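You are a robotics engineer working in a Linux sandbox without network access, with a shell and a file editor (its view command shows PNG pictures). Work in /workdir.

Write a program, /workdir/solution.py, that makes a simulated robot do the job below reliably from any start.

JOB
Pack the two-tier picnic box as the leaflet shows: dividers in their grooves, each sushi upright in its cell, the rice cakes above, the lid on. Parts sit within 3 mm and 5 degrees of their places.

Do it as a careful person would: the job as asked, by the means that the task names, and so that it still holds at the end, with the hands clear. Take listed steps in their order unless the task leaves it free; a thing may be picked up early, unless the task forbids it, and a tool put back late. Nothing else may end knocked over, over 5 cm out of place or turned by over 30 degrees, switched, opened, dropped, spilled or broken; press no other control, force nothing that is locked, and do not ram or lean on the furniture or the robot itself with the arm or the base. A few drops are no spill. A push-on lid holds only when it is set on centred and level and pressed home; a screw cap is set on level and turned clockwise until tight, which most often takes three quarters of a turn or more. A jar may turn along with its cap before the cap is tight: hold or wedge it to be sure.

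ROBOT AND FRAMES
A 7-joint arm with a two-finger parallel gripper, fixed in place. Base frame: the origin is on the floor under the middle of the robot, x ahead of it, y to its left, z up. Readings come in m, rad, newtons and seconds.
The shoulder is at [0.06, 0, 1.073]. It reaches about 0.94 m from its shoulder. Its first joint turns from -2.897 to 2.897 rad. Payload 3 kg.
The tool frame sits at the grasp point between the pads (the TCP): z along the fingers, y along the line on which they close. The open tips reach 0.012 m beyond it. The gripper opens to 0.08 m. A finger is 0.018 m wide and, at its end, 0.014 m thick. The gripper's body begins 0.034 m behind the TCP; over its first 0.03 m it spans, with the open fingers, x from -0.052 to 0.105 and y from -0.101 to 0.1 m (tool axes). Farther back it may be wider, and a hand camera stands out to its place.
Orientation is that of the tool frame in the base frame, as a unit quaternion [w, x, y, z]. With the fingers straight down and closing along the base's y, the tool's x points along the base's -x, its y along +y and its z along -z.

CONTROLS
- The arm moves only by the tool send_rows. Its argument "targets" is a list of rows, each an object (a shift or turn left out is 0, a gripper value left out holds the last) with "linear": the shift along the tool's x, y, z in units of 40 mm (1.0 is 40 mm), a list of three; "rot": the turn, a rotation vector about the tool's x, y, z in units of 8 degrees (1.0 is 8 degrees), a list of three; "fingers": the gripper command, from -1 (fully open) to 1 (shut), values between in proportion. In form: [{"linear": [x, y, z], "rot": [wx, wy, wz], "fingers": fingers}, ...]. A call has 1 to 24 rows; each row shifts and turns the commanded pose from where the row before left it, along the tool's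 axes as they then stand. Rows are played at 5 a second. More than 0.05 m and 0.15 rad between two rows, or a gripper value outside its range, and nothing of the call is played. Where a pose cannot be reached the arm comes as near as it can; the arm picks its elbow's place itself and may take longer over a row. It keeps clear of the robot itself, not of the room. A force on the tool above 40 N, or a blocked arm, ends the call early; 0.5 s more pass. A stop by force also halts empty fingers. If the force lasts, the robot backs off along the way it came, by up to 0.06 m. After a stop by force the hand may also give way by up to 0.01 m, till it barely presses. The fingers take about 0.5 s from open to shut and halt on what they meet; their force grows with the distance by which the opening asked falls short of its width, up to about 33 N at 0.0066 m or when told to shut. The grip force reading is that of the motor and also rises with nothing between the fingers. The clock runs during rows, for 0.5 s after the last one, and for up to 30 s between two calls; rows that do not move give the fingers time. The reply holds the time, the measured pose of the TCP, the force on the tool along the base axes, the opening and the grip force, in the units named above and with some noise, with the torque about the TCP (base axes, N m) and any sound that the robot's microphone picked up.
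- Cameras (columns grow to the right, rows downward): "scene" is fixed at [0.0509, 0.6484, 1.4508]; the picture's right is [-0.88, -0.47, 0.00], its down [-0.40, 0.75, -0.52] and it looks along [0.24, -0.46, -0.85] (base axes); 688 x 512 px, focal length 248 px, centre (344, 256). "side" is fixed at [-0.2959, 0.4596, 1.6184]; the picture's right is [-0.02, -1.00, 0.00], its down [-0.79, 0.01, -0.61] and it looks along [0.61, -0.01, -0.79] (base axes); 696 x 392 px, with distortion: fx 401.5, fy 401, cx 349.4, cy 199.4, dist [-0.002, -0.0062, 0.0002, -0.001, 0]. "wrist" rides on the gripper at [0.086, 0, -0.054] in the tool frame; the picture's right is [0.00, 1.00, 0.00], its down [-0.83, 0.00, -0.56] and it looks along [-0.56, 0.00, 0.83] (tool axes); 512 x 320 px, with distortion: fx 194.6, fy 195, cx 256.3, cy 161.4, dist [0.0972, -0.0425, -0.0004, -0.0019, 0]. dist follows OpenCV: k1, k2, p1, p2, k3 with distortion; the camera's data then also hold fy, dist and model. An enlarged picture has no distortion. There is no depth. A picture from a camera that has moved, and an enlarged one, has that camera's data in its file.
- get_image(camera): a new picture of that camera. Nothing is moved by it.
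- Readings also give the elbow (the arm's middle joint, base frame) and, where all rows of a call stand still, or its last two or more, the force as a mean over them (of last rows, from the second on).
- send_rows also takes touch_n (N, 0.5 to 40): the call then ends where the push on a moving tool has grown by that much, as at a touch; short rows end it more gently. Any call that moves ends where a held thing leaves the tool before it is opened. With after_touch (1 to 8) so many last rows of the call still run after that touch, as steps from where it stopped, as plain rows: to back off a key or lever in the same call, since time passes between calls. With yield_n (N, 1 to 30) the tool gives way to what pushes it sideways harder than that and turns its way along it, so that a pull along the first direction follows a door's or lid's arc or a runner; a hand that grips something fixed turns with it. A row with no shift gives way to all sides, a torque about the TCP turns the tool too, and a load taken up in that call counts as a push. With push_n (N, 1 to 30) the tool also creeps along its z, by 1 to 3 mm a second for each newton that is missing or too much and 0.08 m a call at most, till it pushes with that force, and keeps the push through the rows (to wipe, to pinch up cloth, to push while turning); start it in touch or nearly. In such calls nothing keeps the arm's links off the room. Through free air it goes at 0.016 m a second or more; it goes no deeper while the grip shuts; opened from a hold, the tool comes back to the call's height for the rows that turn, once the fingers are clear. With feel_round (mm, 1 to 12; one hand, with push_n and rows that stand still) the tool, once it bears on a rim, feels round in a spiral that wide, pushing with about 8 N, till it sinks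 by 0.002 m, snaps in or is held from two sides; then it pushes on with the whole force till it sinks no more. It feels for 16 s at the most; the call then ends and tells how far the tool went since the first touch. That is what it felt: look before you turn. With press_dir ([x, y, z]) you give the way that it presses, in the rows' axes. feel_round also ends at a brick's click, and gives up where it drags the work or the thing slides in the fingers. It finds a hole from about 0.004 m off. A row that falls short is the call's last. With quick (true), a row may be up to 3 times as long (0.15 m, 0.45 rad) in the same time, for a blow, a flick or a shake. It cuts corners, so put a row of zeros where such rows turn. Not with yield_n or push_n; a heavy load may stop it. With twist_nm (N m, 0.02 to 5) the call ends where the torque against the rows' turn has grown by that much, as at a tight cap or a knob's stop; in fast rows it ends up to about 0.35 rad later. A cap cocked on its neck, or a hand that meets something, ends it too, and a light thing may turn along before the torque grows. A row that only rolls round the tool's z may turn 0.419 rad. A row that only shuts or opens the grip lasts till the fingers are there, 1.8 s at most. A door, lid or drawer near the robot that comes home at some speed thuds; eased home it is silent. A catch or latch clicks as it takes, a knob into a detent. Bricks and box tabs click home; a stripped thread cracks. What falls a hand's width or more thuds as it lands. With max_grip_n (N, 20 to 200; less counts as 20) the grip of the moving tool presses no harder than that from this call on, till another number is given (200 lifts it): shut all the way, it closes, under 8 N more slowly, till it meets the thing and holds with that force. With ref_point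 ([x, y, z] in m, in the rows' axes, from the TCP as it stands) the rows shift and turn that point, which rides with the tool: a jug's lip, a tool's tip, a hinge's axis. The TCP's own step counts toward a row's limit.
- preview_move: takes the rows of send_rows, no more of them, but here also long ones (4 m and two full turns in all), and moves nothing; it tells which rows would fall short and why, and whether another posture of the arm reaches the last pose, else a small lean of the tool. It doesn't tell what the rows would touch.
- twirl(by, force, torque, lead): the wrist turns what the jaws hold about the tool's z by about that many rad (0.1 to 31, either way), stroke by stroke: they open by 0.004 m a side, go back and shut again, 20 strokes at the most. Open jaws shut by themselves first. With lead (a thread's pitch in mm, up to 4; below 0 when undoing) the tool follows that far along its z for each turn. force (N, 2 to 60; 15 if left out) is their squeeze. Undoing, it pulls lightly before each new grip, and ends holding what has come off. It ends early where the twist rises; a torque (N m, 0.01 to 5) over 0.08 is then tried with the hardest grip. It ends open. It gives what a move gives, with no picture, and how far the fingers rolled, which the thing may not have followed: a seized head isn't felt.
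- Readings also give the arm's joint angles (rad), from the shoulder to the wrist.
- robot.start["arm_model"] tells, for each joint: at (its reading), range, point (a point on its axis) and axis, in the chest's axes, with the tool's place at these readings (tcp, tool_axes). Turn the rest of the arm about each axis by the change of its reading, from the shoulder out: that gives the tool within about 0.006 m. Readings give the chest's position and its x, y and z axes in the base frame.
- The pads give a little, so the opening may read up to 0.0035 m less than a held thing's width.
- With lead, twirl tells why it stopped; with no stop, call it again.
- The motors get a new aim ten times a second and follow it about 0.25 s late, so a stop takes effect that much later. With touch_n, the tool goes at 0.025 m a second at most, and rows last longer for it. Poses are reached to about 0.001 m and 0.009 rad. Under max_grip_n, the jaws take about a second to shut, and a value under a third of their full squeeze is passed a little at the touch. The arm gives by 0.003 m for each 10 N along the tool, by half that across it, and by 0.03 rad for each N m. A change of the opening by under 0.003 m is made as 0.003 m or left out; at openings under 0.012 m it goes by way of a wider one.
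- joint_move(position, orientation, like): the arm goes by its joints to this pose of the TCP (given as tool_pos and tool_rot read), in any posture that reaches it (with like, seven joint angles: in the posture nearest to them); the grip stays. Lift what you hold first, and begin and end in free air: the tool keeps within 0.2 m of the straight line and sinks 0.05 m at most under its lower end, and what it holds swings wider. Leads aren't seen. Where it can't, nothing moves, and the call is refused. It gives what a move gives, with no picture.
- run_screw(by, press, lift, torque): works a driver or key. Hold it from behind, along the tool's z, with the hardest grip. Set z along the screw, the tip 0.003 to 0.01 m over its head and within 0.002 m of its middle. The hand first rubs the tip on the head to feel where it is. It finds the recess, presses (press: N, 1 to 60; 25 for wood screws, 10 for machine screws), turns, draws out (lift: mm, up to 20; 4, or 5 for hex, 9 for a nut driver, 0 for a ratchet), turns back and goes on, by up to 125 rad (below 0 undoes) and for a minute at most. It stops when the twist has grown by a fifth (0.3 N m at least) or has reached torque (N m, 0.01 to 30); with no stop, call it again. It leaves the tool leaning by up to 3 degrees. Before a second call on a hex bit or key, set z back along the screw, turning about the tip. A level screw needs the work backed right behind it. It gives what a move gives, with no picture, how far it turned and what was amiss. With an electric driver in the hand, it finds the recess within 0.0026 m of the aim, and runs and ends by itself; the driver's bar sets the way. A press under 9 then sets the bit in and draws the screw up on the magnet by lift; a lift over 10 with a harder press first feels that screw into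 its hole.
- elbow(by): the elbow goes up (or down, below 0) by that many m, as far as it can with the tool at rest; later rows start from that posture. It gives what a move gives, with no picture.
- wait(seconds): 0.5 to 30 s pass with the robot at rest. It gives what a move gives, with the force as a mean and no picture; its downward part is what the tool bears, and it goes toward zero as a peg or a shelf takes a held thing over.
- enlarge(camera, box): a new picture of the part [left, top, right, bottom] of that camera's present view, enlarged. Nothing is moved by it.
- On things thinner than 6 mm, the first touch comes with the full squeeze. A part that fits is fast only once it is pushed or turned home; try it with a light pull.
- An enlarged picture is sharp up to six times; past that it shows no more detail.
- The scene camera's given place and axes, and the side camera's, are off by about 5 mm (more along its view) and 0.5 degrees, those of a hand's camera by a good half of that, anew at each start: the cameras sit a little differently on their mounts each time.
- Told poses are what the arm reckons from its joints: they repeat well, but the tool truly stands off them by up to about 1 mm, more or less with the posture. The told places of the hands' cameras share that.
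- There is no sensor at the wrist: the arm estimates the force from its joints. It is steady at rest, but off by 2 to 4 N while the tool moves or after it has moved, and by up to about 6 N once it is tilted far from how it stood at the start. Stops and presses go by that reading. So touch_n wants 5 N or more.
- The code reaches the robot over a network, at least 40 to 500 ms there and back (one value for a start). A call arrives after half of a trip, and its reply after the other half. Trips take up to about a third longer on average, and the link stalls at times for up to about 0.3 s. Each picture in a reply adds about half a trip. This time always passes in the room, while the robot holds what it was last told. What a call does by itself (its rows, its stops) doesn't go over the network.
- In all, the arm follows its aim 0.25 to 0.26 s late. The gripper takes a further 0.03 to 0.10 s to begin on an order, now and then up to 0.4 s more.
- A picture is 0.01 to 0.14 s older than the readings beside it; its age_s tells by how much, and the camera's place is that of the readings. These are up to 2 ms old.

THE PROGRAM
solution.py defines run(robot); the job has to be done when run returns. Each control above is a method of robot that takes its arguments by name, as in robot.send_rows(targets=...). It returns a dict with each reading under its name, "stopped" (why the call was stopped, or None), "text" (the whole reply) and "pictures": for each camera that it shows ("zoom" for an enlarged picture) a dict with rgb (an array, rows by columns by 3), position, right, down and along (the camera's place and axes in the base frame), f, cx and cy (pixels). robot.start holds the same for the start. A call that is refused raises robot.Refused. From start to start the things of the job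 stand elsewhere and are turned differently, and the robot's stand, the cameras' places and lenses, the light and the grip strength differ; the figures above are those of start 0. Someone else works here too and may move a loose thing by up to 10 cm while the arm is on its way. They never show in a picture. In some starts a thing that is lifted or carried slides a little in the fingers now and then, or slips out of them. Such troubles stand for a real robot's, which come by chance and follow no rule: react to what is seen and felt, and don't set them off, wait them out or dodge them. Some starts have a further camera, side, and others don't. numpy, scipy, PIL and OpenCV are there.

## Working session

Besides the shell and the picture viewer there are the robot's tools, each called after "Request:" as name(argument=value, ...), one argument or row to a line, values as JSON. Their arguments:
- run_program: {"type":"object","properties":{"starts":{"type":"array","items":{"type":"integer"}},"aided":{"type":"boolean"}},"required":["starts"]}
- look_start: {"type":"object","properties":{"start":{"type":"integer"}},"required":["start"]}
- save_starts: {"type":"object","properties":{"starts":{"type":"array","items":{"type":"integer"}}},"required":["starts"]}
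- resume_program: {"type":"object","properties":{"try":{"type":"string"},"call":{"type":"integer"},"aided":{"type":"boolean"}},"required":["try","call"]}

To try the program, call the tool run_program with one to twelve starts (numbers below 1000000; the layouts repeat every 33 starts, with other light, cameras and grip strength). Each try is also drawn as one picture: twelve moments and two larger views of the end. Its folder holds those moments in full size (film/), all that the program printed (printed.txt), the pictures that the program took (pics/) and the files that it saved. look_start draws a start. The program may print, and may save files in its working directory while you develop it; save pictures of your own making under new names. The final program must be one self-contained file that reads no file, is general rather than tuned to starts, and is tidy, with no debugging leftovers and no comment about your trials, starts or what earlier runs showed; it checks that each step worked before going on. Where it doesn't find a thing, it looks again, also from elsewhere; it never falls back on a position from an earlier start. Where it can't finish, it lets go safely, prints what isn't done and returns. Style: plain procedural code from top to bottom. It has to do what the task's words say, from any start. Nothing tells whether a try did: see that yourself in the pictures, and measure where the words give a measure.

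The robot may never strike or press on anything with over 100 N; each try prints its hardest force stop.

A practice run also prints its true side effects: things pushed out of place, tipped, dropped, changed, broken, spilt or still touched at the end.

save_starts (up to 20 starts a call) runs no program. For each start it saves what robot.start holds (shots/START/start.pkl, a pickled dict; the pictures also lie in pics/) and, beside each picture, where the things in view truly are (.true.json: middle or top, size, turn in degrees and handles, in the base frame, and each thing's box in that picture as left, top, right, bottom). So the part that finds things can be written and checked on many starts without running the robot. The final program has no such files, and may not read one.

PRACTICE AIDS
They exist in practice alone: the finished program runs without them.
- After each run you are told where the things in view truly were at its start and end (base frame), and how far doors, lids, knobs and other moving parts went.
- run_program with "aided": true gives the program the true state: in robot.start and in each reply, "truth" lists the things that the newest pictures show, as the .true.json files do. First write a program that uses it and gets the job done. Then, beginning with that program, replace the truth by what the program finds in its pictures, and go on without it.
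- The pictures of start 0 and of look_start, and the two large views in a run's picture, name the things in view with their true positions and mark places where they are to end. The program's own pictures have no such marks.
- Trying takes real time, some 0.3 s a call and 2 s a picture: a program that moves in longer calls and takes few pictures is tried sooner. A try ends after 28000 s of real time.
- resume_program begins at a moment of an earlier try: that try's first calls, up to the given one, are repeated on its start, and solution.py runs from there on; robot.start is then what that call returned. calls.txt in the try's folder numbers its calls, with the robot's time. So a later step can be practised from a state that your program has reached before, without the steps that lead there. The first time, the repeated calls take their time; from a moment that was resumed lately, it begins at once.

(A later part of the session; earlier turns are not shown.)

```bash
cd /workdir && cat dev/p3.py; cat dev/sm.py dev/vr.py dev/off.py dev/ed.py; cat tmp/t32.py
```

```text
# ---------------------------------------------------------------- the tiers

TIER_HALF, TIER_INNER_HALF = np.array([95, 83]) * MM, np.array([90, 78]) * MM
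TIER_RED_HALF = np.array([90.7, 78.95]) * MM
TIER_HEIGHT, TIER_RED_TOP, TIER_FLOOR, TIER_PITCH = 50 * MM, 49.5 * MM, 8 * MM, 47 * MM
RIB_TOP, LONG_GROOVE, SHORT_GROOVE = 32 * MM, 26 * MM, 30 * MM
LEVEL = np.array([30 * MM, 30 * MM, 30 * MM, 0, 0, 20 * DEG])


def tier_edges(eye):
    return rectangle(TIER_RED_HALF, TIER_RED_TOP, 'redness')


def spot_tiers(picture):
    """Rough poses of open tiers: red level rectangles, their distance told by their size."""
    origin, places = camera(picture)[:3, 3], []
    mask = cv2.morphologyEx((likeness(picture, 'red') > 0.5).astype(np.uint8), cv2.MORPH_OPEN, np.ones((3, 3)))
    for outline, whole in blobs(picture, mask, 300):
        flat = (onto_level(picture, outline, origin[2] - 1) - origin)[:, :2].astype(np.float32)
        middle, sides, angle = cv2.minAreaRect(flat)
        scale = np.sqrt(4 * TIER_RED_HALF.prod() / (sides[0] * sides[1]))
        filled = cv2.contourArea(flat) / (sides[0] * sides[1])
        if filled > 0.85 and 1.04 < max(sides) / min(sides) < 1.28 and scale < 1.1:
            foot = origin + scale * np.r_[middle, -1] - TIER_RED_TOP * UP
            place = pose(foot, spin(angle * DEG + (sides[1] > sides[0]) * np.pi / 2))
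            place, share = fit([picture], tier_edges, place, LEVEL, np.array([8, 4, 2]) * MM * max(1, scale / 0.3))
            if share > 0.7:
                places.append(place)
    return places


def grooves(picture, place):
    """Above zero where the walls of a tier show the lower tier's grooves rather than the upper's."""
    eye, contrasts = apply(inverse(place), camera(picture)[:3, 3]), {True: [], False: []}
    for axis, side in ((0, 1), (0, -1), (1, 1), (1, -1)):
        if side * eye[axis] < TIER_INNER_HALF[axis] - 0.04:
            for along in np.array([-1, 0, 1]) * (LONG_GROOVE, SHORT_GROOVE)[axis]:
                points = np.full((25, 3), 24 * MM)
                points[:, axis] = side * (TIER_INNER_HALF[axis] - MM)
                points[:, 1 - axis] = along + np.linspace(-9, 9, 25) * MM
                points = apply(place, points)
                if in_view(picture, points).all():
                    shade = np.log(sample(picture.rgb[..., 0], project(picture, points)[0]) + 0.05)
                    contrasts[bool(along)].append(np.ptp(shade - gaussian_filter1d(shade, 6)))
    return np.mean(contrasts[True] or [0]) - np.mean(contrasts[False] or [0])


# ---------------------------------------------------------------- the lid, the dividers and the leaflet

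LID_TOP, HANDLE_TOP = 10 * MM, 28 * MM
HANDLE_HALF = np.array([30, 7]) * MM
DIVIDER_LENGTH = {'long': 179 * MM, 'short': 155 * MM, 'plain': 155 * MM}
DIVIDER_HEIGHT, DIVIDER_THICKNESS, RACK_FLOOR = 23.6 * MM, 3.5 * MM, 4 * MM
LEAFLET_SIZE = np.array([420, 297]) * MM


def slab(half, low, high):
    return corners([*-np.asarray(half), low], [*half, high])


def bevelled(half, low, high, cut):
    return np.vstack([slab(half, low, high - cut), slab(half - cut, low, high)])


def lid_edges(eye):
    return [silhouette(bevelled(TIER_HALF - 0.5 * MM, 4.7 * MM, LID_TOP, 2.2 * MM), eye, 'darkness', 4 * MM),
            silhouette(bevelled(HANDLE_HALF, 10.7 * MM, HANDLE_TOP, 1.5 * MM), eye, 'redness', 1.5 * MM)]


def spot_lids(picture, foot):
    """Poses of lids that stand at this height: a red handle on a dark plate."""
    places = []
    for outline, whole in blobs(picture, likeness(picture, 'red') > 0.5, 25):
        flat = onto_level(picture, outline, foot + 21 * MM)[:, :2].astype(np.float32)
        middle, sides, angle = cv2.minAreaRect(flat)
        if whole and 45 * MM < max(sides) < 90 * MM and 8 * MM < min(sides) < 45 * MM:
            start = pose([*middle, foot], spin(angle * DEG + (sides[1] > sides[0]) * np.pi / 2))
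            if sample(likeness(picture, 'black'), project(picture, apply(start, circle(0.05, LID_TOP)[0]))[0]).mean() > 0.4:
                tries = [fit([picture], lid_edges, nudged(start, [0, 0, 0, 0, 0, twist * DEG]), LEVEL * [1, 1, 0, 1, 1, 1],
                             np.array([14, 8, 4, 2]) * MM) for twist in (0, -12, 12)]
                place, share = max(tries, key=lambda result: result[1])
                if share > 0.6:
                    places.append(place)
    return places


def divider_body(kind):
    half, cut = DIVIDER_LENGTH[kind] / 2, 2 * MM
    return np.vstack([slab([half, DIVIDER_THICKNESS / 2], cut, DIVIDER_HEIGHT - cut),
                      slab([half - cut, DIVIDER_THICKNESS / 2], 0, DIVIDER_HEIGHT)])


def divider_model(kind):
    return lambda eye: [silhouette(divider_body(kind), eye, 'yellowness', 1.2 * MM)]


def spot_rack(picture):
    """The middle and direction of the largest group of golden strips, with its area; or None."""
    step, height = 2 * MM, now.table + 22 * MM
    grid = np.mgrid[-0.45:0.45:step, -0.45:0.45:step].transpose(1, 2, 0) + picture.tool[:2, 3]
    spots = project(picture, np.dstack([grid, np.full(grid.shape[:2], height)]))[0]
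    gold = sample(likeness(picture, 'gold') * (picture.hsv[..., 1] > 0.48) * picture.open_view, spots)
    groups = cv2.morphologyEx((gold > 0.5).astype(np.uint8), cv2.MORPH_CLOSE, np.ones((11, 11)))
    best = None
    for outline in cv2.findContours(groups, cv2.RETR_EXTERNAL, cv2.CHAIN_APPROX_NONE)[0]:
        inside = cv2.drawContours(np.zeros_like(groups), [outline], 0, 1, -1) > 0
        area, sides = inside.sum() * step ** 2, np.array(cv2.minAreaRect(outline)[1]) * step
        if area > 0.002 and 0.13 < sides.max() < 0.28:
            across = np.gradient(cv2.GaussianBlur(gold, (0, 0), 1))
            stripes = (across[0] + 1j * across[1])[inside] ** 2
            merit = abs(stripes.sum())
            if merit > 0.4 * np.abs(stripes).sum() and (best is None or merit > best[0]):
                best = merit, pose([*grid[inside].mean(0), now.table + RACK_FLOOR], spin(np.angle(stripes.sum()) / 2 + np.pi / 2))
    return best


def yellow_at(picture, place, x, y, z):
    """How yellow a picture is at points given in a pose's frame."""
    points = apply(place, np.stack(np.broadcast_arrays(x, y, z), -1))
    return sample(likeness(picture, 'yellowness'), project(picture, points)[0])


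def spot_dividers(picture, rack):
    """The dividers that stand side by side around this pose, as (long or short, pose)."""
    steps, found = np.arange(-120, 121) * MM, []
    tops = yellow_at(picture, rack, steps, steps[:, None], DIVIDER_HEIGHT)
    across = gaussian_filter1d(np.median(tops[:, 70:-70], 1), 1.5)
    for row in find_peaks(across, distance=18, prominence=0.3 * np.ptp(across))[0]:
        along = tops[row - 1:row + 2].max(0)
        golden = label(binary_closing(along > 0.6 * np.median(along[70:-70]), np.ones(9)))[0]
        strip = steps[golden == golden[len(steps) // 2]]
        kind = min(('long', 'short'), key=lambda kind: abs(DIVIDER_LENGTH[kind] - np.ptp(strip)))
        place, share = fit([picture], divider_model(kind), nudged(rack, [strip.mean(), steps[row], 0, 0, 0, 0]),
                           [10 * MM, 10 * MM, 0, 0, 0, 5 * DEG], np.array([5, 3, 1.5]) * MM)
        if share > 0.4 and abs(DIVIDER_LENGTH[kind] - np.ptp(strip)) < 10 * MM:
            found.append((kind, place))
    return found


def notches(picture, place):
    """From 0 to about 1: how plainly a short divider's side shows the notches in its lower edge."""
    sides, face = np.array([-1, 1]), np.sign(apply(inverse(place), camera(picture)[:3, 3])[1]) * DIVIDER_THICKNESS / 2
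    shade = yellow_at(picture, place, sides * (LONG_GROOVE + np.arange(-9, 10)[:, None] * MM), face, 5 * MM)
    return 1 - np.mean(shade[5:-5].min(0) / np.maximum(np.median(shade, 0), 0.05))


def spot_leaflet(pictures):
    """Points all over the leaflet, from the print that several pictures share; or None."""
    finder, marks, points = cv2.SIFT_create(contrastThreshold=0.02), [], []
    for picture in pictures:
        grey = np.clip(picture.rgb.mean(2) * 150, 0, 255).astype(np.uint8)
        keys, looks = finder.detectAndCompute(grey, picture.open_view)
        if len(keys) > 2:
            marks.append((camera(picture)[:3, 3], rays(picture, [key.pt for key in keys]), looks))
    for (a, ways_a, looks_a), (b, ways_b, looks_b) in combinations(marks, 2):
        for first, second in cv2.BFMatcher().knnMatch(looks_a, looks_b, k=2):
            way_a, way_b = ways_a[first.queryIdx], ways_b[first.trainIdx]
            if first.distance < 0.85 * second.distance and way_a @ way_b < 0.99:
                s, t = np.linalg.lstsq(np.column_stack([way_a, -way_b]), b - a, rcond=None)[0]
                point = a + s * way_a
                if length(point - b - t * way_b) < 3 * MM and 0.1 < s < 0.7 and 0.02 < point[2] - now.table < 0.3:
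                    points.append(point)
    points, best, chance = np.array(points), [], np.random.default_rng(0)
    for _ in range(600 if len(points) > 10 else 0):
        a, b, c = points[chance.choice(len(points), 3, replace=False)]
        normal = unit(np.cross(b - a, c - a))
        near = points[np.abs((points - a) @ normal) < 3 * MM]
        if 0.2 < abs(normal[2]) < 0.75 and len(near) > len(best):
            best = near
    if len(best) < 12:
        return None
    middle = best.mean(0)
    normal = np.linalg.svd(best - middle)[2][2]
    across = unit(np.cross(UP, normal))
    upward = unit(UP - normal * normal[2])
    foot = middle - upward * (middle[2] - now.table) / upward[2]
    seen = np.clip((best - foot) @ across, -LEAFLET_SIZE[0], LEAFLET_SIZE[0])
    sides = min(seen.max() - LEAFLET_SIZE[0], seen.min()), max(seen.min() + LEAFLET_SIZE[0], seen.max())
    u, v = np.meshgrid(np.arange(*sides, 8 * MM), np.arange(0, LEAFLET_SIZE[1] + 12 * MM, 8 * MM))
    return foot + u.reshape(-1, 1) * across + v.reshape(-1, 1) * upward
# sm.py RUN... : one line per placing
import sys,re
for run in sys.argv[1:]:
    print('##',run); cur={}
    for l in open(f'/workdir/runs/{run}/log.txt'):
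        b=l[l.index(']')+1:].strip() if l.startswith('[') else l.strip()
        if b.startswith('pack ='): cur={'c':re.search(r'c\d+ p\d+',l).group(0)}
        elif b.startswith('plan ->'): cur['plan']=re.sub(r' at .*worldlean','/',b[8:]).split('(')[0].replace('lean ','').replace('/ ','/')
        elif b.startswith('fit check_grip'):
            m=re.search(r'share (\S+) d(\[.*?\]) r(\[.*?\])',b); d=m.group(2)[1:-1].split(); r=m.group(3)[1:-1].split(); cur['grip']=cur.get('grip','')+f' {m.group(1)[1:]}({d[0]},{d[2]},{r[1]})'
        elif b.startswith('fit refit') and 'let' not in cur: cur['tier']=re.search(r'ERR\[.*?\]',b).group(0)[3:] if 'ERR' in b else ''
        elif b.startswith('let_go'): cur['let']=b.split()[1]+re.search(r'\[.*?\] y\S+ t\S+',b).group(0)
        elif b.startswith('fit inspect'): cur['err']=re.search(r'ERR\[.*?\]',b).group(0) if 'ERR' in b else ''
        elif b.startswith('inspect ->'):
            if not re.match('long|short|plain',cur.get('let','')): print(re.sub(r'\s+',' ',f"{cur.get('c')} {cur.get('let')} |{cur.get('plan')}|{cur.get('grip')} T{cur.get('tier')} => {b[11:b.index(' y')]} {b.split('share')[1].split()[0]} {cur.get('err')}").replace('[ ','['))
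        elif b.startswith('pack TROUBLE') or 'Traceback' in b: print('   ',l[:120].strip())
# vr.py run cols [x0.7] [nodraw] picnumbers...  : draw recorded fits
import sys; sys.path.insert(0,'/workdir/dev')
from off import *
import glob as _g
R=load_recs(sys.argv[1]); ims=[]; k=1.0; dr=True
F=[f for f in sorted(_g.glob(f'/workdir/runs/{sys.argv[1]}/pics/*.png'),key=lambda f:int(f.split('/')[-1].split('_')[0])) if '/000_' not in f]
for a in sys.argv[3:]:
    if a[0]=='x': k=float(a[1:]); continue
    if a in('nodraw','draw'): dr=a=='draw'; continue
    hit=[(r,i) for r in R for i,q in enumerate(r['pics']) if q['n']==int(a)]
    if hit:
        own=[h for h in hit if h[0]['pics'][-1]['n']==int(a)]; r,i=own[-1] if own else hit[0]
        p=pics_of(r)[i]; im=show(p,k)
        if dr: draw(im,p,model(r['kind']),r['place'],k)
        ims.append(caption(im,f"{a} {r['tag']} {r['kind']} {r['share']:.2f}"))
    else:
        ims.append(caption(cv2.resize(np.clip(cv2.imread(F[int(a)-1])*R[-1]['gains'][::-1]*150,0,255).astype(np.uint8),None,fx=k,fy=k),a))
sheet(ims,int(sys.argv[2]))
# offline loader: from off import *
import glob as _g, pickle, sys, time
exec(compile(''.join(open(f).read() for f in sorted(_g.glob('/workdir/dev/p[0-9].py'))),'sol','exec'))
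from common import load_start, load_pic
np.set_printoptions(precision=4,suppress=True,linewidth=170)
now.correction=np.eye(4)
def load_cap(run):
    d=pickle.load(open(f'/workdir/runs/{run}/cap.pkl','rb')); now.correction=np.eye(4)
    now.gains=balance([d['log'][0]['pic']]); P=[]
    for l in d['log']:
        now.tool=l['tool']; now.opening=l['opening']; p=develop(l['pic'],now.gains,True); p.tag=l['tag']; P.append(p)
    return P,d['start']['truth'],d
def show(p,k=1):
    im=np.clip(p.rgb[...,::-1]*150,0,255).astype(np.uint8); im[p.open_view==0]//=2
    return cv2.resize(im,None,fx=k,fy=k,interpolation=cv2.INTER_CUBIC)
def draw(im,p,model,place,k=1,col=(255,255,0)):
    for pts,_,c in model(apply(inverse(place),camera(p)[:3,3])):
        if len(pts):
            for u in project(p,apply(place,pts))[0]:
                if abs(u).max()<3000: cv2.circle(im,tuple(np.round(((u+.5)*k-.5)*16).astype(int)),12,col,-1,cv2.LINE_AA,4)
    return im
def sheet(ims,cols,name='/workdir/tmp/m.png'):
    H=max(i.shape[0] for i in ims); W=max(i.shape[1] for i in ims); ims=[np.pad(i,((0,H-i.shape[0]),(0,W-i.shape[1]),(0,0))) for i in ims]
    while len(ims)%cols: ims.append(ims[0]*0)
    cv2.imwrite(name,np.vstack([np.hstack(ims[i:i+cols]) for i in range(0,len(ims),cols)]))
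def ps(T): return f"{np.round(T[:3,3]*1000,1)} yaw {np.degrees(bearing(T[:3,0])):.1f} tilt {np.degrees(angle_between(T[:3,2],UP)):.1f}"

def calib(P,th):
    C=[p for p in P if p.tag=='cal']; F=[p for p in P if p.tag=='fing' and p.opening>.05]
    for p in F: p.open_view[:]=1
    T=pose(np.array(th[0]['centre'])-0.025*UP,spin(th[0]['yaw']*DEG)); now.table=0.74
    return fit(C,tier_edges,T,LEVEL,np.array([8,5,3,2,1,1])*MM,F)
RUNS=[r[14:] for r in sorted(_g.glob('/workdir/runs/008*'))]

def load_recs(run):
    d=pickle.load(open(f'/workdir/runs/{run}/recs.pkl','rb')); vars(now).update(d['now']); return d['recs']
def pics_of(r):
    now.correction=r['correction']; now.table=r['table']; now.gains=r['gains']; P=[]
    for q in r['pics']:
        now.tool=q['tool']; now.opening=q['opening']; p=develop(q['raw'],r['gains'],True); p.n=q['n']
        p.open_view=np.unpackbits(q['view'])[:p.open_view.size].reshape(p.open_view.shape); P.append(p)
    return P
def caption(im,t): cv2.putText(im,t,(3,14),0,0.45,(0,255,255),1); return im
def err(r,place):
    k=r['kind']; c=apply(place,extent(k).mean(0)); T=[t for t in r['truth'] if k in t['name']]
    if not T: return None
    t=min(T,key=lambda t:length(c-t['centre'])); return (c-t['centre'])*1e3, t
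def sub(f, old, new, count=1):
    f='/workdir/dev/'+f+'.py'; s=open(f).read(); assert s.count(old)>=1, (f, old[:60]); open(f,'w').write(s.replace(old,new) if count==0 else s.replace(old,new,count))
def between(f, a, b, new):
    f='/workdir/dev/'+f+'.py'; s=open(f).read(); i=s.index(a); j=s.index(b,i+1) if b else len(s); open(f,'w').write(s[:i]+new+s[j:])
import sys; sys.path.insert(0,'/workdir/dev')
from off import *
def pale(p): p.maps['pale']=(1.0*np.log((p.rgb[...,1]+p.rgb[...,2]+0.04)/(p.rgb[...,0]+0.1))).astype(np.float32)
ims=[]
for run in ['020_start8','020_start6','020_start42']:
    R=load_recs(run)
    for r in R:
        if r['tag']=='inspect' and r['kind'] in FOOD:
            p=pics_of(r)[0]; pale(p); k=r['kind']; sh=FOOD[k][2]
            m=lambda eye:[silhouette(BODIES[sh],eye,'pale',1.5*MM)]
            pl,s=fit([p],m,r['start'],[10*MM,10*MM,0,0,0,0],np.r_[8*MM,FINE])
            e0=err(r,r['place']); e1=err(r,pl)
            print(run[4:],p.n,k,f"old {r['share']:.2f} new {s:.2f}",np.round((pl-r['place'])[:2,3]*1e3,1),*( [np.round(e0[0][:2],1),np.round(e1[0][:2],1)] if e0 else []))
            if run!='020_start42':
                g=np.clip(p.maps['pale']*90+130,0,255).astype(np.uint8); im=cv2.resize(cv2.cvtColor(g,cv2.COLOR_GRAY2BGR),None,fx=.6,fy=.6); ims.append(caption(draw(im,p,m,pl,.6)[:,40:-40].copy(),f'{p.n} {k}'))
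sheet(ims,7)
```

```bash
cd /workdir; cat dev/x7.py; ls runs | tail -20; nproc
```

```text
def _where(th, T):
    follow(line(now.tool, raised(T, 0.04), 0.02), 0.04); settle(raised(T, 0.04))
    p = look(th); pl, sh = _fit([p], model(th.kind), th.place, [5 * MM, 5 * MM, 0, 0, 0, 0], np.r_[10 * MM, FINE])
    d = apply(inverse(th.place), pl[:3, 3]); th.place = pl; return np.round(d[:2] * 1e3, 1), round(sh, 2)
def _tz(th):
    take(); t = min((t for t in _S.truth if th.kind in t['name']), key=lambda t: length(np.array(t['centre']) - centre(th)))
    return round((t['centre'][2] - centre(th)[2]) * 1e3), t['tilt']
def _exp(robot):
    begin(robot); survey(); n = 0
    for th in sorted(loose('tuna', 'salmon', 'egg'), key=lambda t: abs(length((centre(t) - now.shoulder)[:2]) - 0.55))[:3]:
        examine(th)
        if tilt(th.place) > 0.1: continue
        th.place = pose(th.place[:3, 3], spin(bearing(centre(th) - now.shoulder)))
        tool = lambda h, dx=0, dy=0: th.place @ pose(np.array([dx, dy, h + 12]) * MM, hand(0))
        travel(raised(tool(25), 0.04), 0.04); _where(th, tool(25)); _log('EXP', th.kind, _tz(th)); s = 1
        for mode, h, g in [[('lift', 25.2, 17), ('lift', 25.2, 13), ('lift', 24, 20), ('push', 25.2, 11), ('push', 25.2, 11), ('push', 26.2, 9), ('drag', 25.2, 17)],
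                           [('lift', 23, 23), ('lift', 24, 16), ('drag', 25.2, 14), ('drag', 24, 20), ('push', 24.5, 12), ('push', 27, 7.5), ('top', 26, 0)],
                           [('lift', 25.2, 15), ('lift', 26, 12), ('drag', 25.2, 17), ('top', 25, 0), ('push', 25.2, 11), ('push', 26.2, 9), ('push', 26.2, 9)]][n]:
            s = -s; follow(line(now.tool, tool(h + 8), 0.02), 0.034 if mode != 'top' else 0.0); follow(line(now.tool, tool(h), 0.004)); settle(tool(h), 0.25 * MM); z = ''
            if mode == 'push':
                dy = s * (17 - g + 4); follow(line(now.tool, tool(h, 0, dy), 0.002)); settle(tool(h, 0, dy), 0.25 * MM); z = _tz(th); follow(line(now.tool, tool(h + 3, 0, dy - 3 * s), 0.002))
            elif mode == 'top':
                follow(line(now.tool, tool(h, 4 * s), 0.001)); z = _tz(th)
            else:
                set_opening(g * MM); keep(robot.wait(seconds=0.5)); z = f'{now.opening*1e3:.1f} {now.squeeze:.1f}'
                up = 4 if mode == 'lift' else 0
                follow(line(now.tool, tool(h + up), 0.002) + line(tool(h + up), tool(h + up, 4 * s), 0.002)); z += str(_tz(th))
                follow(line(now.tool, tool(h, 4 * s), 0.002)); set_opening(0.034)
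            rise(0.015); _log('EXP', mode, h, g, 4 * s, z, '->', *_where(th, tool(25)))
        n += 1; rise(0.05)
_run = _exp
015_start16
015_start2
016_start37
016_start45
016_start46
017_start16
017_start2
017_start42
017_start46
018_start16
018_start2
018_start42
018_start46
019_start46
020_start16
020_start42
020_start6
020_start8
021_start13
021_start9
2
```

```bash
cd /workdir && grep -h "EXP\|STOP" runs/021_start*/log.txt | cut -c1-150; python3 dev/sm.py 020_start8 020_start6
```

```text
[  98.6 c59 p26] EXP salmon (0, 0)
[ 114.8 c74 p28] EXP lift 25.2 17 -4 17.2 0.0(0, 0) -> [ 0.1 -2.4] 0.95
[ 130.1 c88 p30] EXP lift 25.2 13 4 13.0 0.2(0, 0) -> [ 0.9 -0.5] 0.95
[ 145.5 c102 p32] EXP lift 24 20 -4 20.0 0.1(0, 0) -> [ 0.1 -0. ] 0.94
[ 159.9 c116 p34] EXP push 25.2 11 4 (0, 0) -> [-0.3  4.2] 0.94
[ 174.4 c130 p36] EXP push 25.2 11 -4 (0, 0) -> [-0.2 -4.7] 0.95
[ 191.6 c147 p38] EXP push 26.2 9 4 (0, 0) -> [-0.2  2.9] 0.94
[ 208.2 c164 p40] EXP drag 25.2 17 -4 17.0 0.2(0, 0) -> [-1.5 -0.1] 0.94
[ 229.1 c178 p45] EXP egg (0, 0)
[ 247.6 c195 p47] EXP lift 23 23 -4 21.2 1.3(0, 0) -> [ 0.5 -0.1] 0.94
[ 261.9 c208 p49] EXP lift 24 16 4 15.6 0.1(0, 0) -> [-0.8 -3. ] 0.95
[ 278.4 c225 p51] EXP drag 25.2 14 -4 13.8 0.0(-1, 1) -> [-2.2 -0.6] 0.95
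[ 293.0 c240 p53] EXP drag 24 20 4 19.8 0.2(-2, 1) -> [2.  0.1] 0.94
[ 307.6 c254 p55] EXP push 24.5 12 -4 (0, 0) -> [-0.1 -5.4] 0.95
[ 322.6 c268 p57] EXP push 27 7.5 4 (0, 0) -> [0.  1.8] 0.95
[ 333.8 c279 p59] EXP top 26 0 -4 (-1, 0) -> [-2.2 -0.4] 0.96
[ 352.0 c291 p64] EXP salmon (-1, 0)
[ 367.2 c305 p66] EXP lift 25.2 15 -4 15.0 0.0(-1, 0) -> [ 1.  -3.7] 0.95
[ 384.7 c322 p68] EXP lift 26 12 4 12.0 0.1(-1, 0) -> [0.1 0.8] 1.0
[ 401.2 c339 p70] EXP drag 25.2 17 -4 17.0 0.0(-1, 0) -> [-1.5  0.1] 0.96
[ 411.9 c349 p72] EXP top 25 0 4 (-2, 0) -> [ 4.8 -1. ] 0.96
[ 429.1 c366 p74] EXP push 25.2 11 -4 (-1, 0) -> [-0.4 -3.9] 0.97
[ 444.4 c381 p76] EXP push 26.2 9 4 (-1, 0) -> [0.5 2.2] 0.96
[ 460.8 c397 p78] EXP push 26.2 9 -4 (-1, 0) -> [ 0.1 -2.2] 0.96
[  97.6 c58 p27] EXP salmon (-1, 0)
[ 116.0 c75 p29] EXP lift 25.2 17 -4 16.9 0.1(-1, 0) -> [0.2 4.7] 0.96
[ 129.4 c86 p31] EXP lift 25.2 13 4 13.0 0.0(-1, 0) -> [0.8 3.4] 0.96
[ 147.6 c103 p33] EXP lift 24 20 -4 19.8 0.1(-1, 0) -> [0.4 0.5] 0.97
[ 164.4 c119 p35] EXP push 25.2 11 4 (-1, 0) -> [-0.4  2.8] 0.96
[ 181.0 c135 p37] EXP push 25.2 11 -4 (-1, 0) -> [-0.1 -1.3] 0.96
[ 196.1 c149 p39] EXP push 26.2 9 4 (-1, 0) -> [-0.5  1.2] 0.96
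[ 213.2 c166 p41] EXP drag 25.2 17 -4 16.9 0.0(-2, 0) -> [-1.4  0.6] 0.96
[ 234.6 c181 p46] EXP egg (-1, 0)
[ 251.3 c196 p48] EXP lift 23 23 -4 23.1 0.1(-1, 0) -> [-0.2  0.3] 0.94
[ 269.8 c213 p50] EXP lift 24 16 4 16.3 0.0(-1, 0) -> [0.2 0.4] 0.94
[ 284.9 c228 p52] EXP drag 25.2 14 -4 14.3 0.0(-1, 0) -> [-1.2 -0.1] 0.94
[ 300.1 c243 p54] EXP drag 24 20 4 20.2 0.1(-2, 1) -> [1.7 0.8] 0.94
[ 317.5 c260 p56] EXP push 24.5 12 -4 (-1, 0) -> [-0.3 -3.6] 0.94
[ 332.7 c274 p58] EXP push 27 7.5 4 (-1, 0) -> [-0.5  1.4] 0.95
[ 346.2 c287 p60] EXP top 26 0 -4 (-2, 0) -> [-1.  -0.8] 0.94
[ 366.8 c301 p65] EXP tuna (-1, 0)
[ 382.5 c315 p67] EXP lift 25.2 15 -4 15.0 0.5(-1, 0) -> [ 0.6 -0.4] 0.95
[ 399.1 c330 p69] EXP lift 26 12 4 12.1 0.0(-1, 0) -> [ 0.  -1.1] 0.95
[ 416.2 c347 p71] EXP drag 25.2 17 -4 16.9 0.0(-1, 0) -> [-1.7  0.7] 0.95
[ 427.2 c357 p73] EXP top 25 0 4 (-3, 0) -> [ 1.5 -0.6] 0.95
[ 439.7 c368 p75] EXP push 25.2 11 -4 (-1, 0) -> [-0.5 -2.2] 0.95
[ 455.8 c383 p77] EXP push 26.2 9 4 (-1, 0) -> [0.5 2.2] 0.95
[ 470.8 c397 p79] EXP push 26.2 9 -4 (-1, 2) -> [-0.2 -2. ] 0.95
## 020_start8
c144 p50 tuna[-59.7 -52.7 25.6] y52.3 t0.1 |5.6 6/6 | .75(-0.6,-0.7,3.4) .80(-1.6,-0.6,4.8) T[-0.2 -1.7 -0.1] => [0.7 -1.3 -0. ] 0.69 ERR[0. -0.6 0. ]
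c173 p59 tuna[59.8 51.7 23.3] y-127.9 t0.5 |5.7 12/12 | .73(-0.6,0.9,-1.1) .77(-2.6,-1.2,6.2) T[0.2 -3. -0.1] => [-0.5 -5.2 0. ] 0.70 ERR[-0.3 -2.3 0.1]
    [ 373.8 c224 p73]  pack TROUBLE the salmon piece is not in the fingers
c224 p73 salmon[-59.9 52. 23.8] y128.0 t0.3 |5.7 6/6 | .66(-0.2,0.4,0.4) .79(-0.4,0.3,1.1) T[-0.6 -1.6 -0. ] => [-0.2 -2.1 0. ] 0.79 ERR[-1.1 -2.7 0. ]
c257 p82 salmon[59.5 -51.1 24.6] y127.9 t0.3 |5.6 6/6 | .93(-1.4,-2.9,3.) .85(0.1,2.9,-2.) .92(-0.,0.3,0.8) .89(-0.8,0.2,2.6) TNone => [-1.3 0.3 0. ] 0.66 ERR[-1.2 -1.5 0.1]
    [ 527.3 c315 p98]  pack TROUBLE the plum piece is not where it was
c315 p98 plum[-0.1 0.1 16.5] y0.1 t0.1 |2.3 0/0 | .87(1.8,-0.6,-0.8) .87(1.8,-0.6,-0.8) T[0.2 -2.4 -0. ] => [1. -0.5 -0. ] 0.71 
c345 p107 cucumber[-60. -0.4 18.1] y-168.0 t0.3 |2.3 0/0 | .79(1.5,0.7,-2.3) .72(0.8,0.8,-1.6) T[-0.9 -2.4 -0.1] => [-0.1 -1.8 0. ] 0.80 ERR[-1.1 -2.3 0.7]
    [ 628.1 c384 p120]  pack TROUBLE the cucumber piece is not where it was
    [ 629.9 c386 p121]  pack TROUBLE the cucumber piece is not where it was
c386 p121 cucumber[60.2 -0.5 16.1] y-164.1 t0.1 |2.3 0/0 | .87(1.1,-0.1,-1.7) .93(0.9,-0.,-1.5) T[-0. -2.5 -0.2] => [1.2 -1.8 -0. ] 0.78 ERR[-0.7 -2.6 0.6]
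c420 p130 egg[-0.3 51.9 23.2] y76.1 t0.2 |4.4 6/6 | .79(-0.4,-1.2,3.3) .60(-1.2,-1.7,2.) .58(-0.,0.1,0.3) T[-0.4 -1.4 -0.1] => [3. 0.3 0. ] 0.77 ERR[-0.7 -2. -0. ]
c455 p140 egg[0.2 -52.2 23.6] y84.2 t0.1 |3.9 0/0 | .67(-1.3,-0.9,3.) .86(-1.5,0.1,1.4) T[-0.1 -1.8 -0.1] => [-0.1 -0.9 0. ] 0.81 ERR[0.2 -0.6 0.1]
c484 p149 upper[0.3 1.2 47.2] y-0.2 t0.3 |1.8 18/18 | .93(-0.2,-0.,-0.1) .95(0.1,0.1,-0.) T[-0.4 -2.1 -0. ] => [0.1 -0.2 -0. ] 1.00 ERR[-1.5 -1.3 -0. ]
c536 p163 pink[-45.2 37.1 17.8] y-151.9 t0.1 |8.0 24/1 | .90(1.9,0.,-3.3) .61(0.7,-0.2,-0.4) T[-0.2 -2.1 -0.1] => [-0.1 -0. 0. ] 0.71 
c566 p172 pink[-45. -37. 8.4] y-131.9 t0.3 |0.3 6/1 | .44(-0.6,-4.1,10.7) .81(0.4,3.1,-5.1) T[-0.4 -2.7 -0.2] => [1.6 0.7 -0. ] 0.85 
c598 p181 green[44.4 36.8 8.9] y47.7 t0.3 |0.3 6/6 | .94(0.3,-0.2,0.5) .85(-0.5,-1.2,3.2) T[0.2 -1.5 -0.2] => [1.2 -4.9 -0. ] 0.52 
c629 p190 green[45.3 -36.8 8.9] y131.7 t0.5 |1.7 12/12 | .90(0.5,-1.,0.6) .94(-0.2,-0.3,0.7) T[-0.6 -2.5 -0.2] => [1.2 -4.4 0. ] 0.62 
c659 p199 lid[-0.5 -0.3 46.7] y0.0 t0.3 |0.1 0/0 | .75(0.9,-0.4,0.1) .79(0.2,0.,0.1) T[0.4 -2. -0.1] => [-0.8 -0.7 -0. ] 0.78 ERR[-0.6 -0.9 -0.1]
## 020_start6
c174 p57 tuna[-59.7 -51.9 25.1] y-131.6 t0.3 |6.3 12/12 | .91(0.3,-2.5,6.6) .87(0.5,-0.5,0.9) .98(0.5,0.1,-1.) T[-1.1 0.2 -1. ] => [-2. -2.4 -0. ] 0.71 ERR[-1.5 -0.1 -0.9]
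c210 p67 tuna[60.4 52.7 20.2] y-128.0 t0.2 |5.6 6/6 | .63(-0.3,-2.1,4.7) .79(-0.7,0.8,0.) T[-1.4 0.5 -1. ] => [-2.5 -1.9 -0. ] 0.78 ERR[-0.7 -0.6 -0.9]
c244 p76 salmon[-59.5 52.6 25.1] y-48.4 t0.1 |6.0 12/12 | .98(-1.6,0.,-0.2) .83(-2.8,0.1,2.2) T[-0.7 -1.4 -1. ] => [5.4 -0.8 -0. ] 0.51 ERR[-1. -1.6 -0.9]
c276 p85 salmon[60.2 -52.2 23.7] y128.2 t0.1 |5.5 6/6 | .89(-0.9,-1.,4.7) .79(-0.6,0.3,1.9) T[-0.5 -0.8 -1.1] => [-0.3 2.1 -0. ] 0.76 ERR[0.2 -1.8 -1. ]
c307 p94 plum[-0.2 0.3 15.6] y-56.0 t0.2 |2.3 0/0 | .66(0.6,-2.4,0.1) .93(0.7,0.1,-1.1) T[-1.3 -0.5 -1. ] => [0. 1.2 -0. ] 0.70 
c339 p103 cucumber[-60.3 -0.1 19.2] y-167.7 t0.2 |3.5 12/10 | .90(-0.3,-1.5,0.3) .84(-0.1,-1.8,1.3) T[-0.7 -0.5 -0.9] => [0.7 0.3 -0. ] 0.82 ERR[-0.3 -0.6 -0.2]
c372 p112 cucumber[60.1 0.2 17.8] y-176.1 t0.1 |3.6 12/12 | .80(1.8,-0.7,-2.1) .92(1.5,-1.1,0.1) T[-0.7 -0.7 -1. ] => [1.4 0.5 -0. ] 0.84 ERR[0.3 -0.1 -0.1]
c403 p121 egg[-0.3 51.4 23.5] y-79.9 t0.4 |3.9 0/0 | .60(-0.9,-0.9,2.1) .81(-1.1,-1.3,3.2) T[-1.8 -0.8 -0.9] => [0.2 -0.2 0. ] 0.82 ERR[-0.6 0.2 -0.8]
c437 p130 egg[0.4 -51.8 25.8] y100.3 t0.5 |8.2 32/32 | .92(-1.3,-2.1,2.1) .94(-0.4,1.9,-0.6) T[-0.3 -2.1 -1. ] => [0.5 1.7 -0. ] 0.77 ERR[0.2 -1.1 -0.9]
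c469 p139 upper[-1. 0.6 45.9] y179.8 t0.4 |0.3 0/0 | .98(0.2,-1.,-0.2) .94(0.1,-0.2,0.2) T[-1.4 -0.5 -1. ] => [-0.1 1.2 0. ] 1.00 ERR[0.4 -0.5 -1. ]
c524 p153 pink[-44.8 36.6 7.4] y-48.0 t0.1 |3.4 6/19 | .65(-1.4,-3.2,6.3) .85(0.2,1.,-1.9) T[-1.3 -1.4 -1. ] => [2.2 -0.4 0. ] 0.81 
    [ 825.0 c566 p166]  pack TROUBLE the pink piece is not where it was
    [ 827.7 c568 p167]  pack TROUBLE the pink piece is not where it was
c568 p167 pink[-45.7 -37.3 8.4] y-132.0 t0.1 |0.7 6/6 | .00(-0.7,-1.3,1.1) .92(-1.1,-0.8,0.5) T[-0.6 -0.2 -1. ] => [0.4 -1.2 -0. ] 0.77 
c602 p176 green[45.4 37.8 8.9] y-132.2 t0.3 |0.4 6/6 | .90(0.,-2.3,0.9) .88(-0.2,0.3,-0.4) T[-1. -0.4 -1. ] => [3.5 1.8 -0. ] 0.74 
c637 p185 green[45. -35.9 8.5] y132.0 t0.6 |0.3 6/6 | .98(-0.2,-1.7,0.9) .96(-0.9,-2.6,1.1) T[-0.3 -1.2 -1.1] => [0.6 2.4 0. ] 0.68 
c672 p194 lid[-0.3 0.2 47.1] y180.0 t0.1 |0.6 0/0 | .59(-0.8,0.6,1.) .66(0.1,-3.7,1.4) T[-0.2 -0.7 -1. ] => [0.5 1.1 0. ] 0.90 ERR[0. -0.9 -1. ]
```

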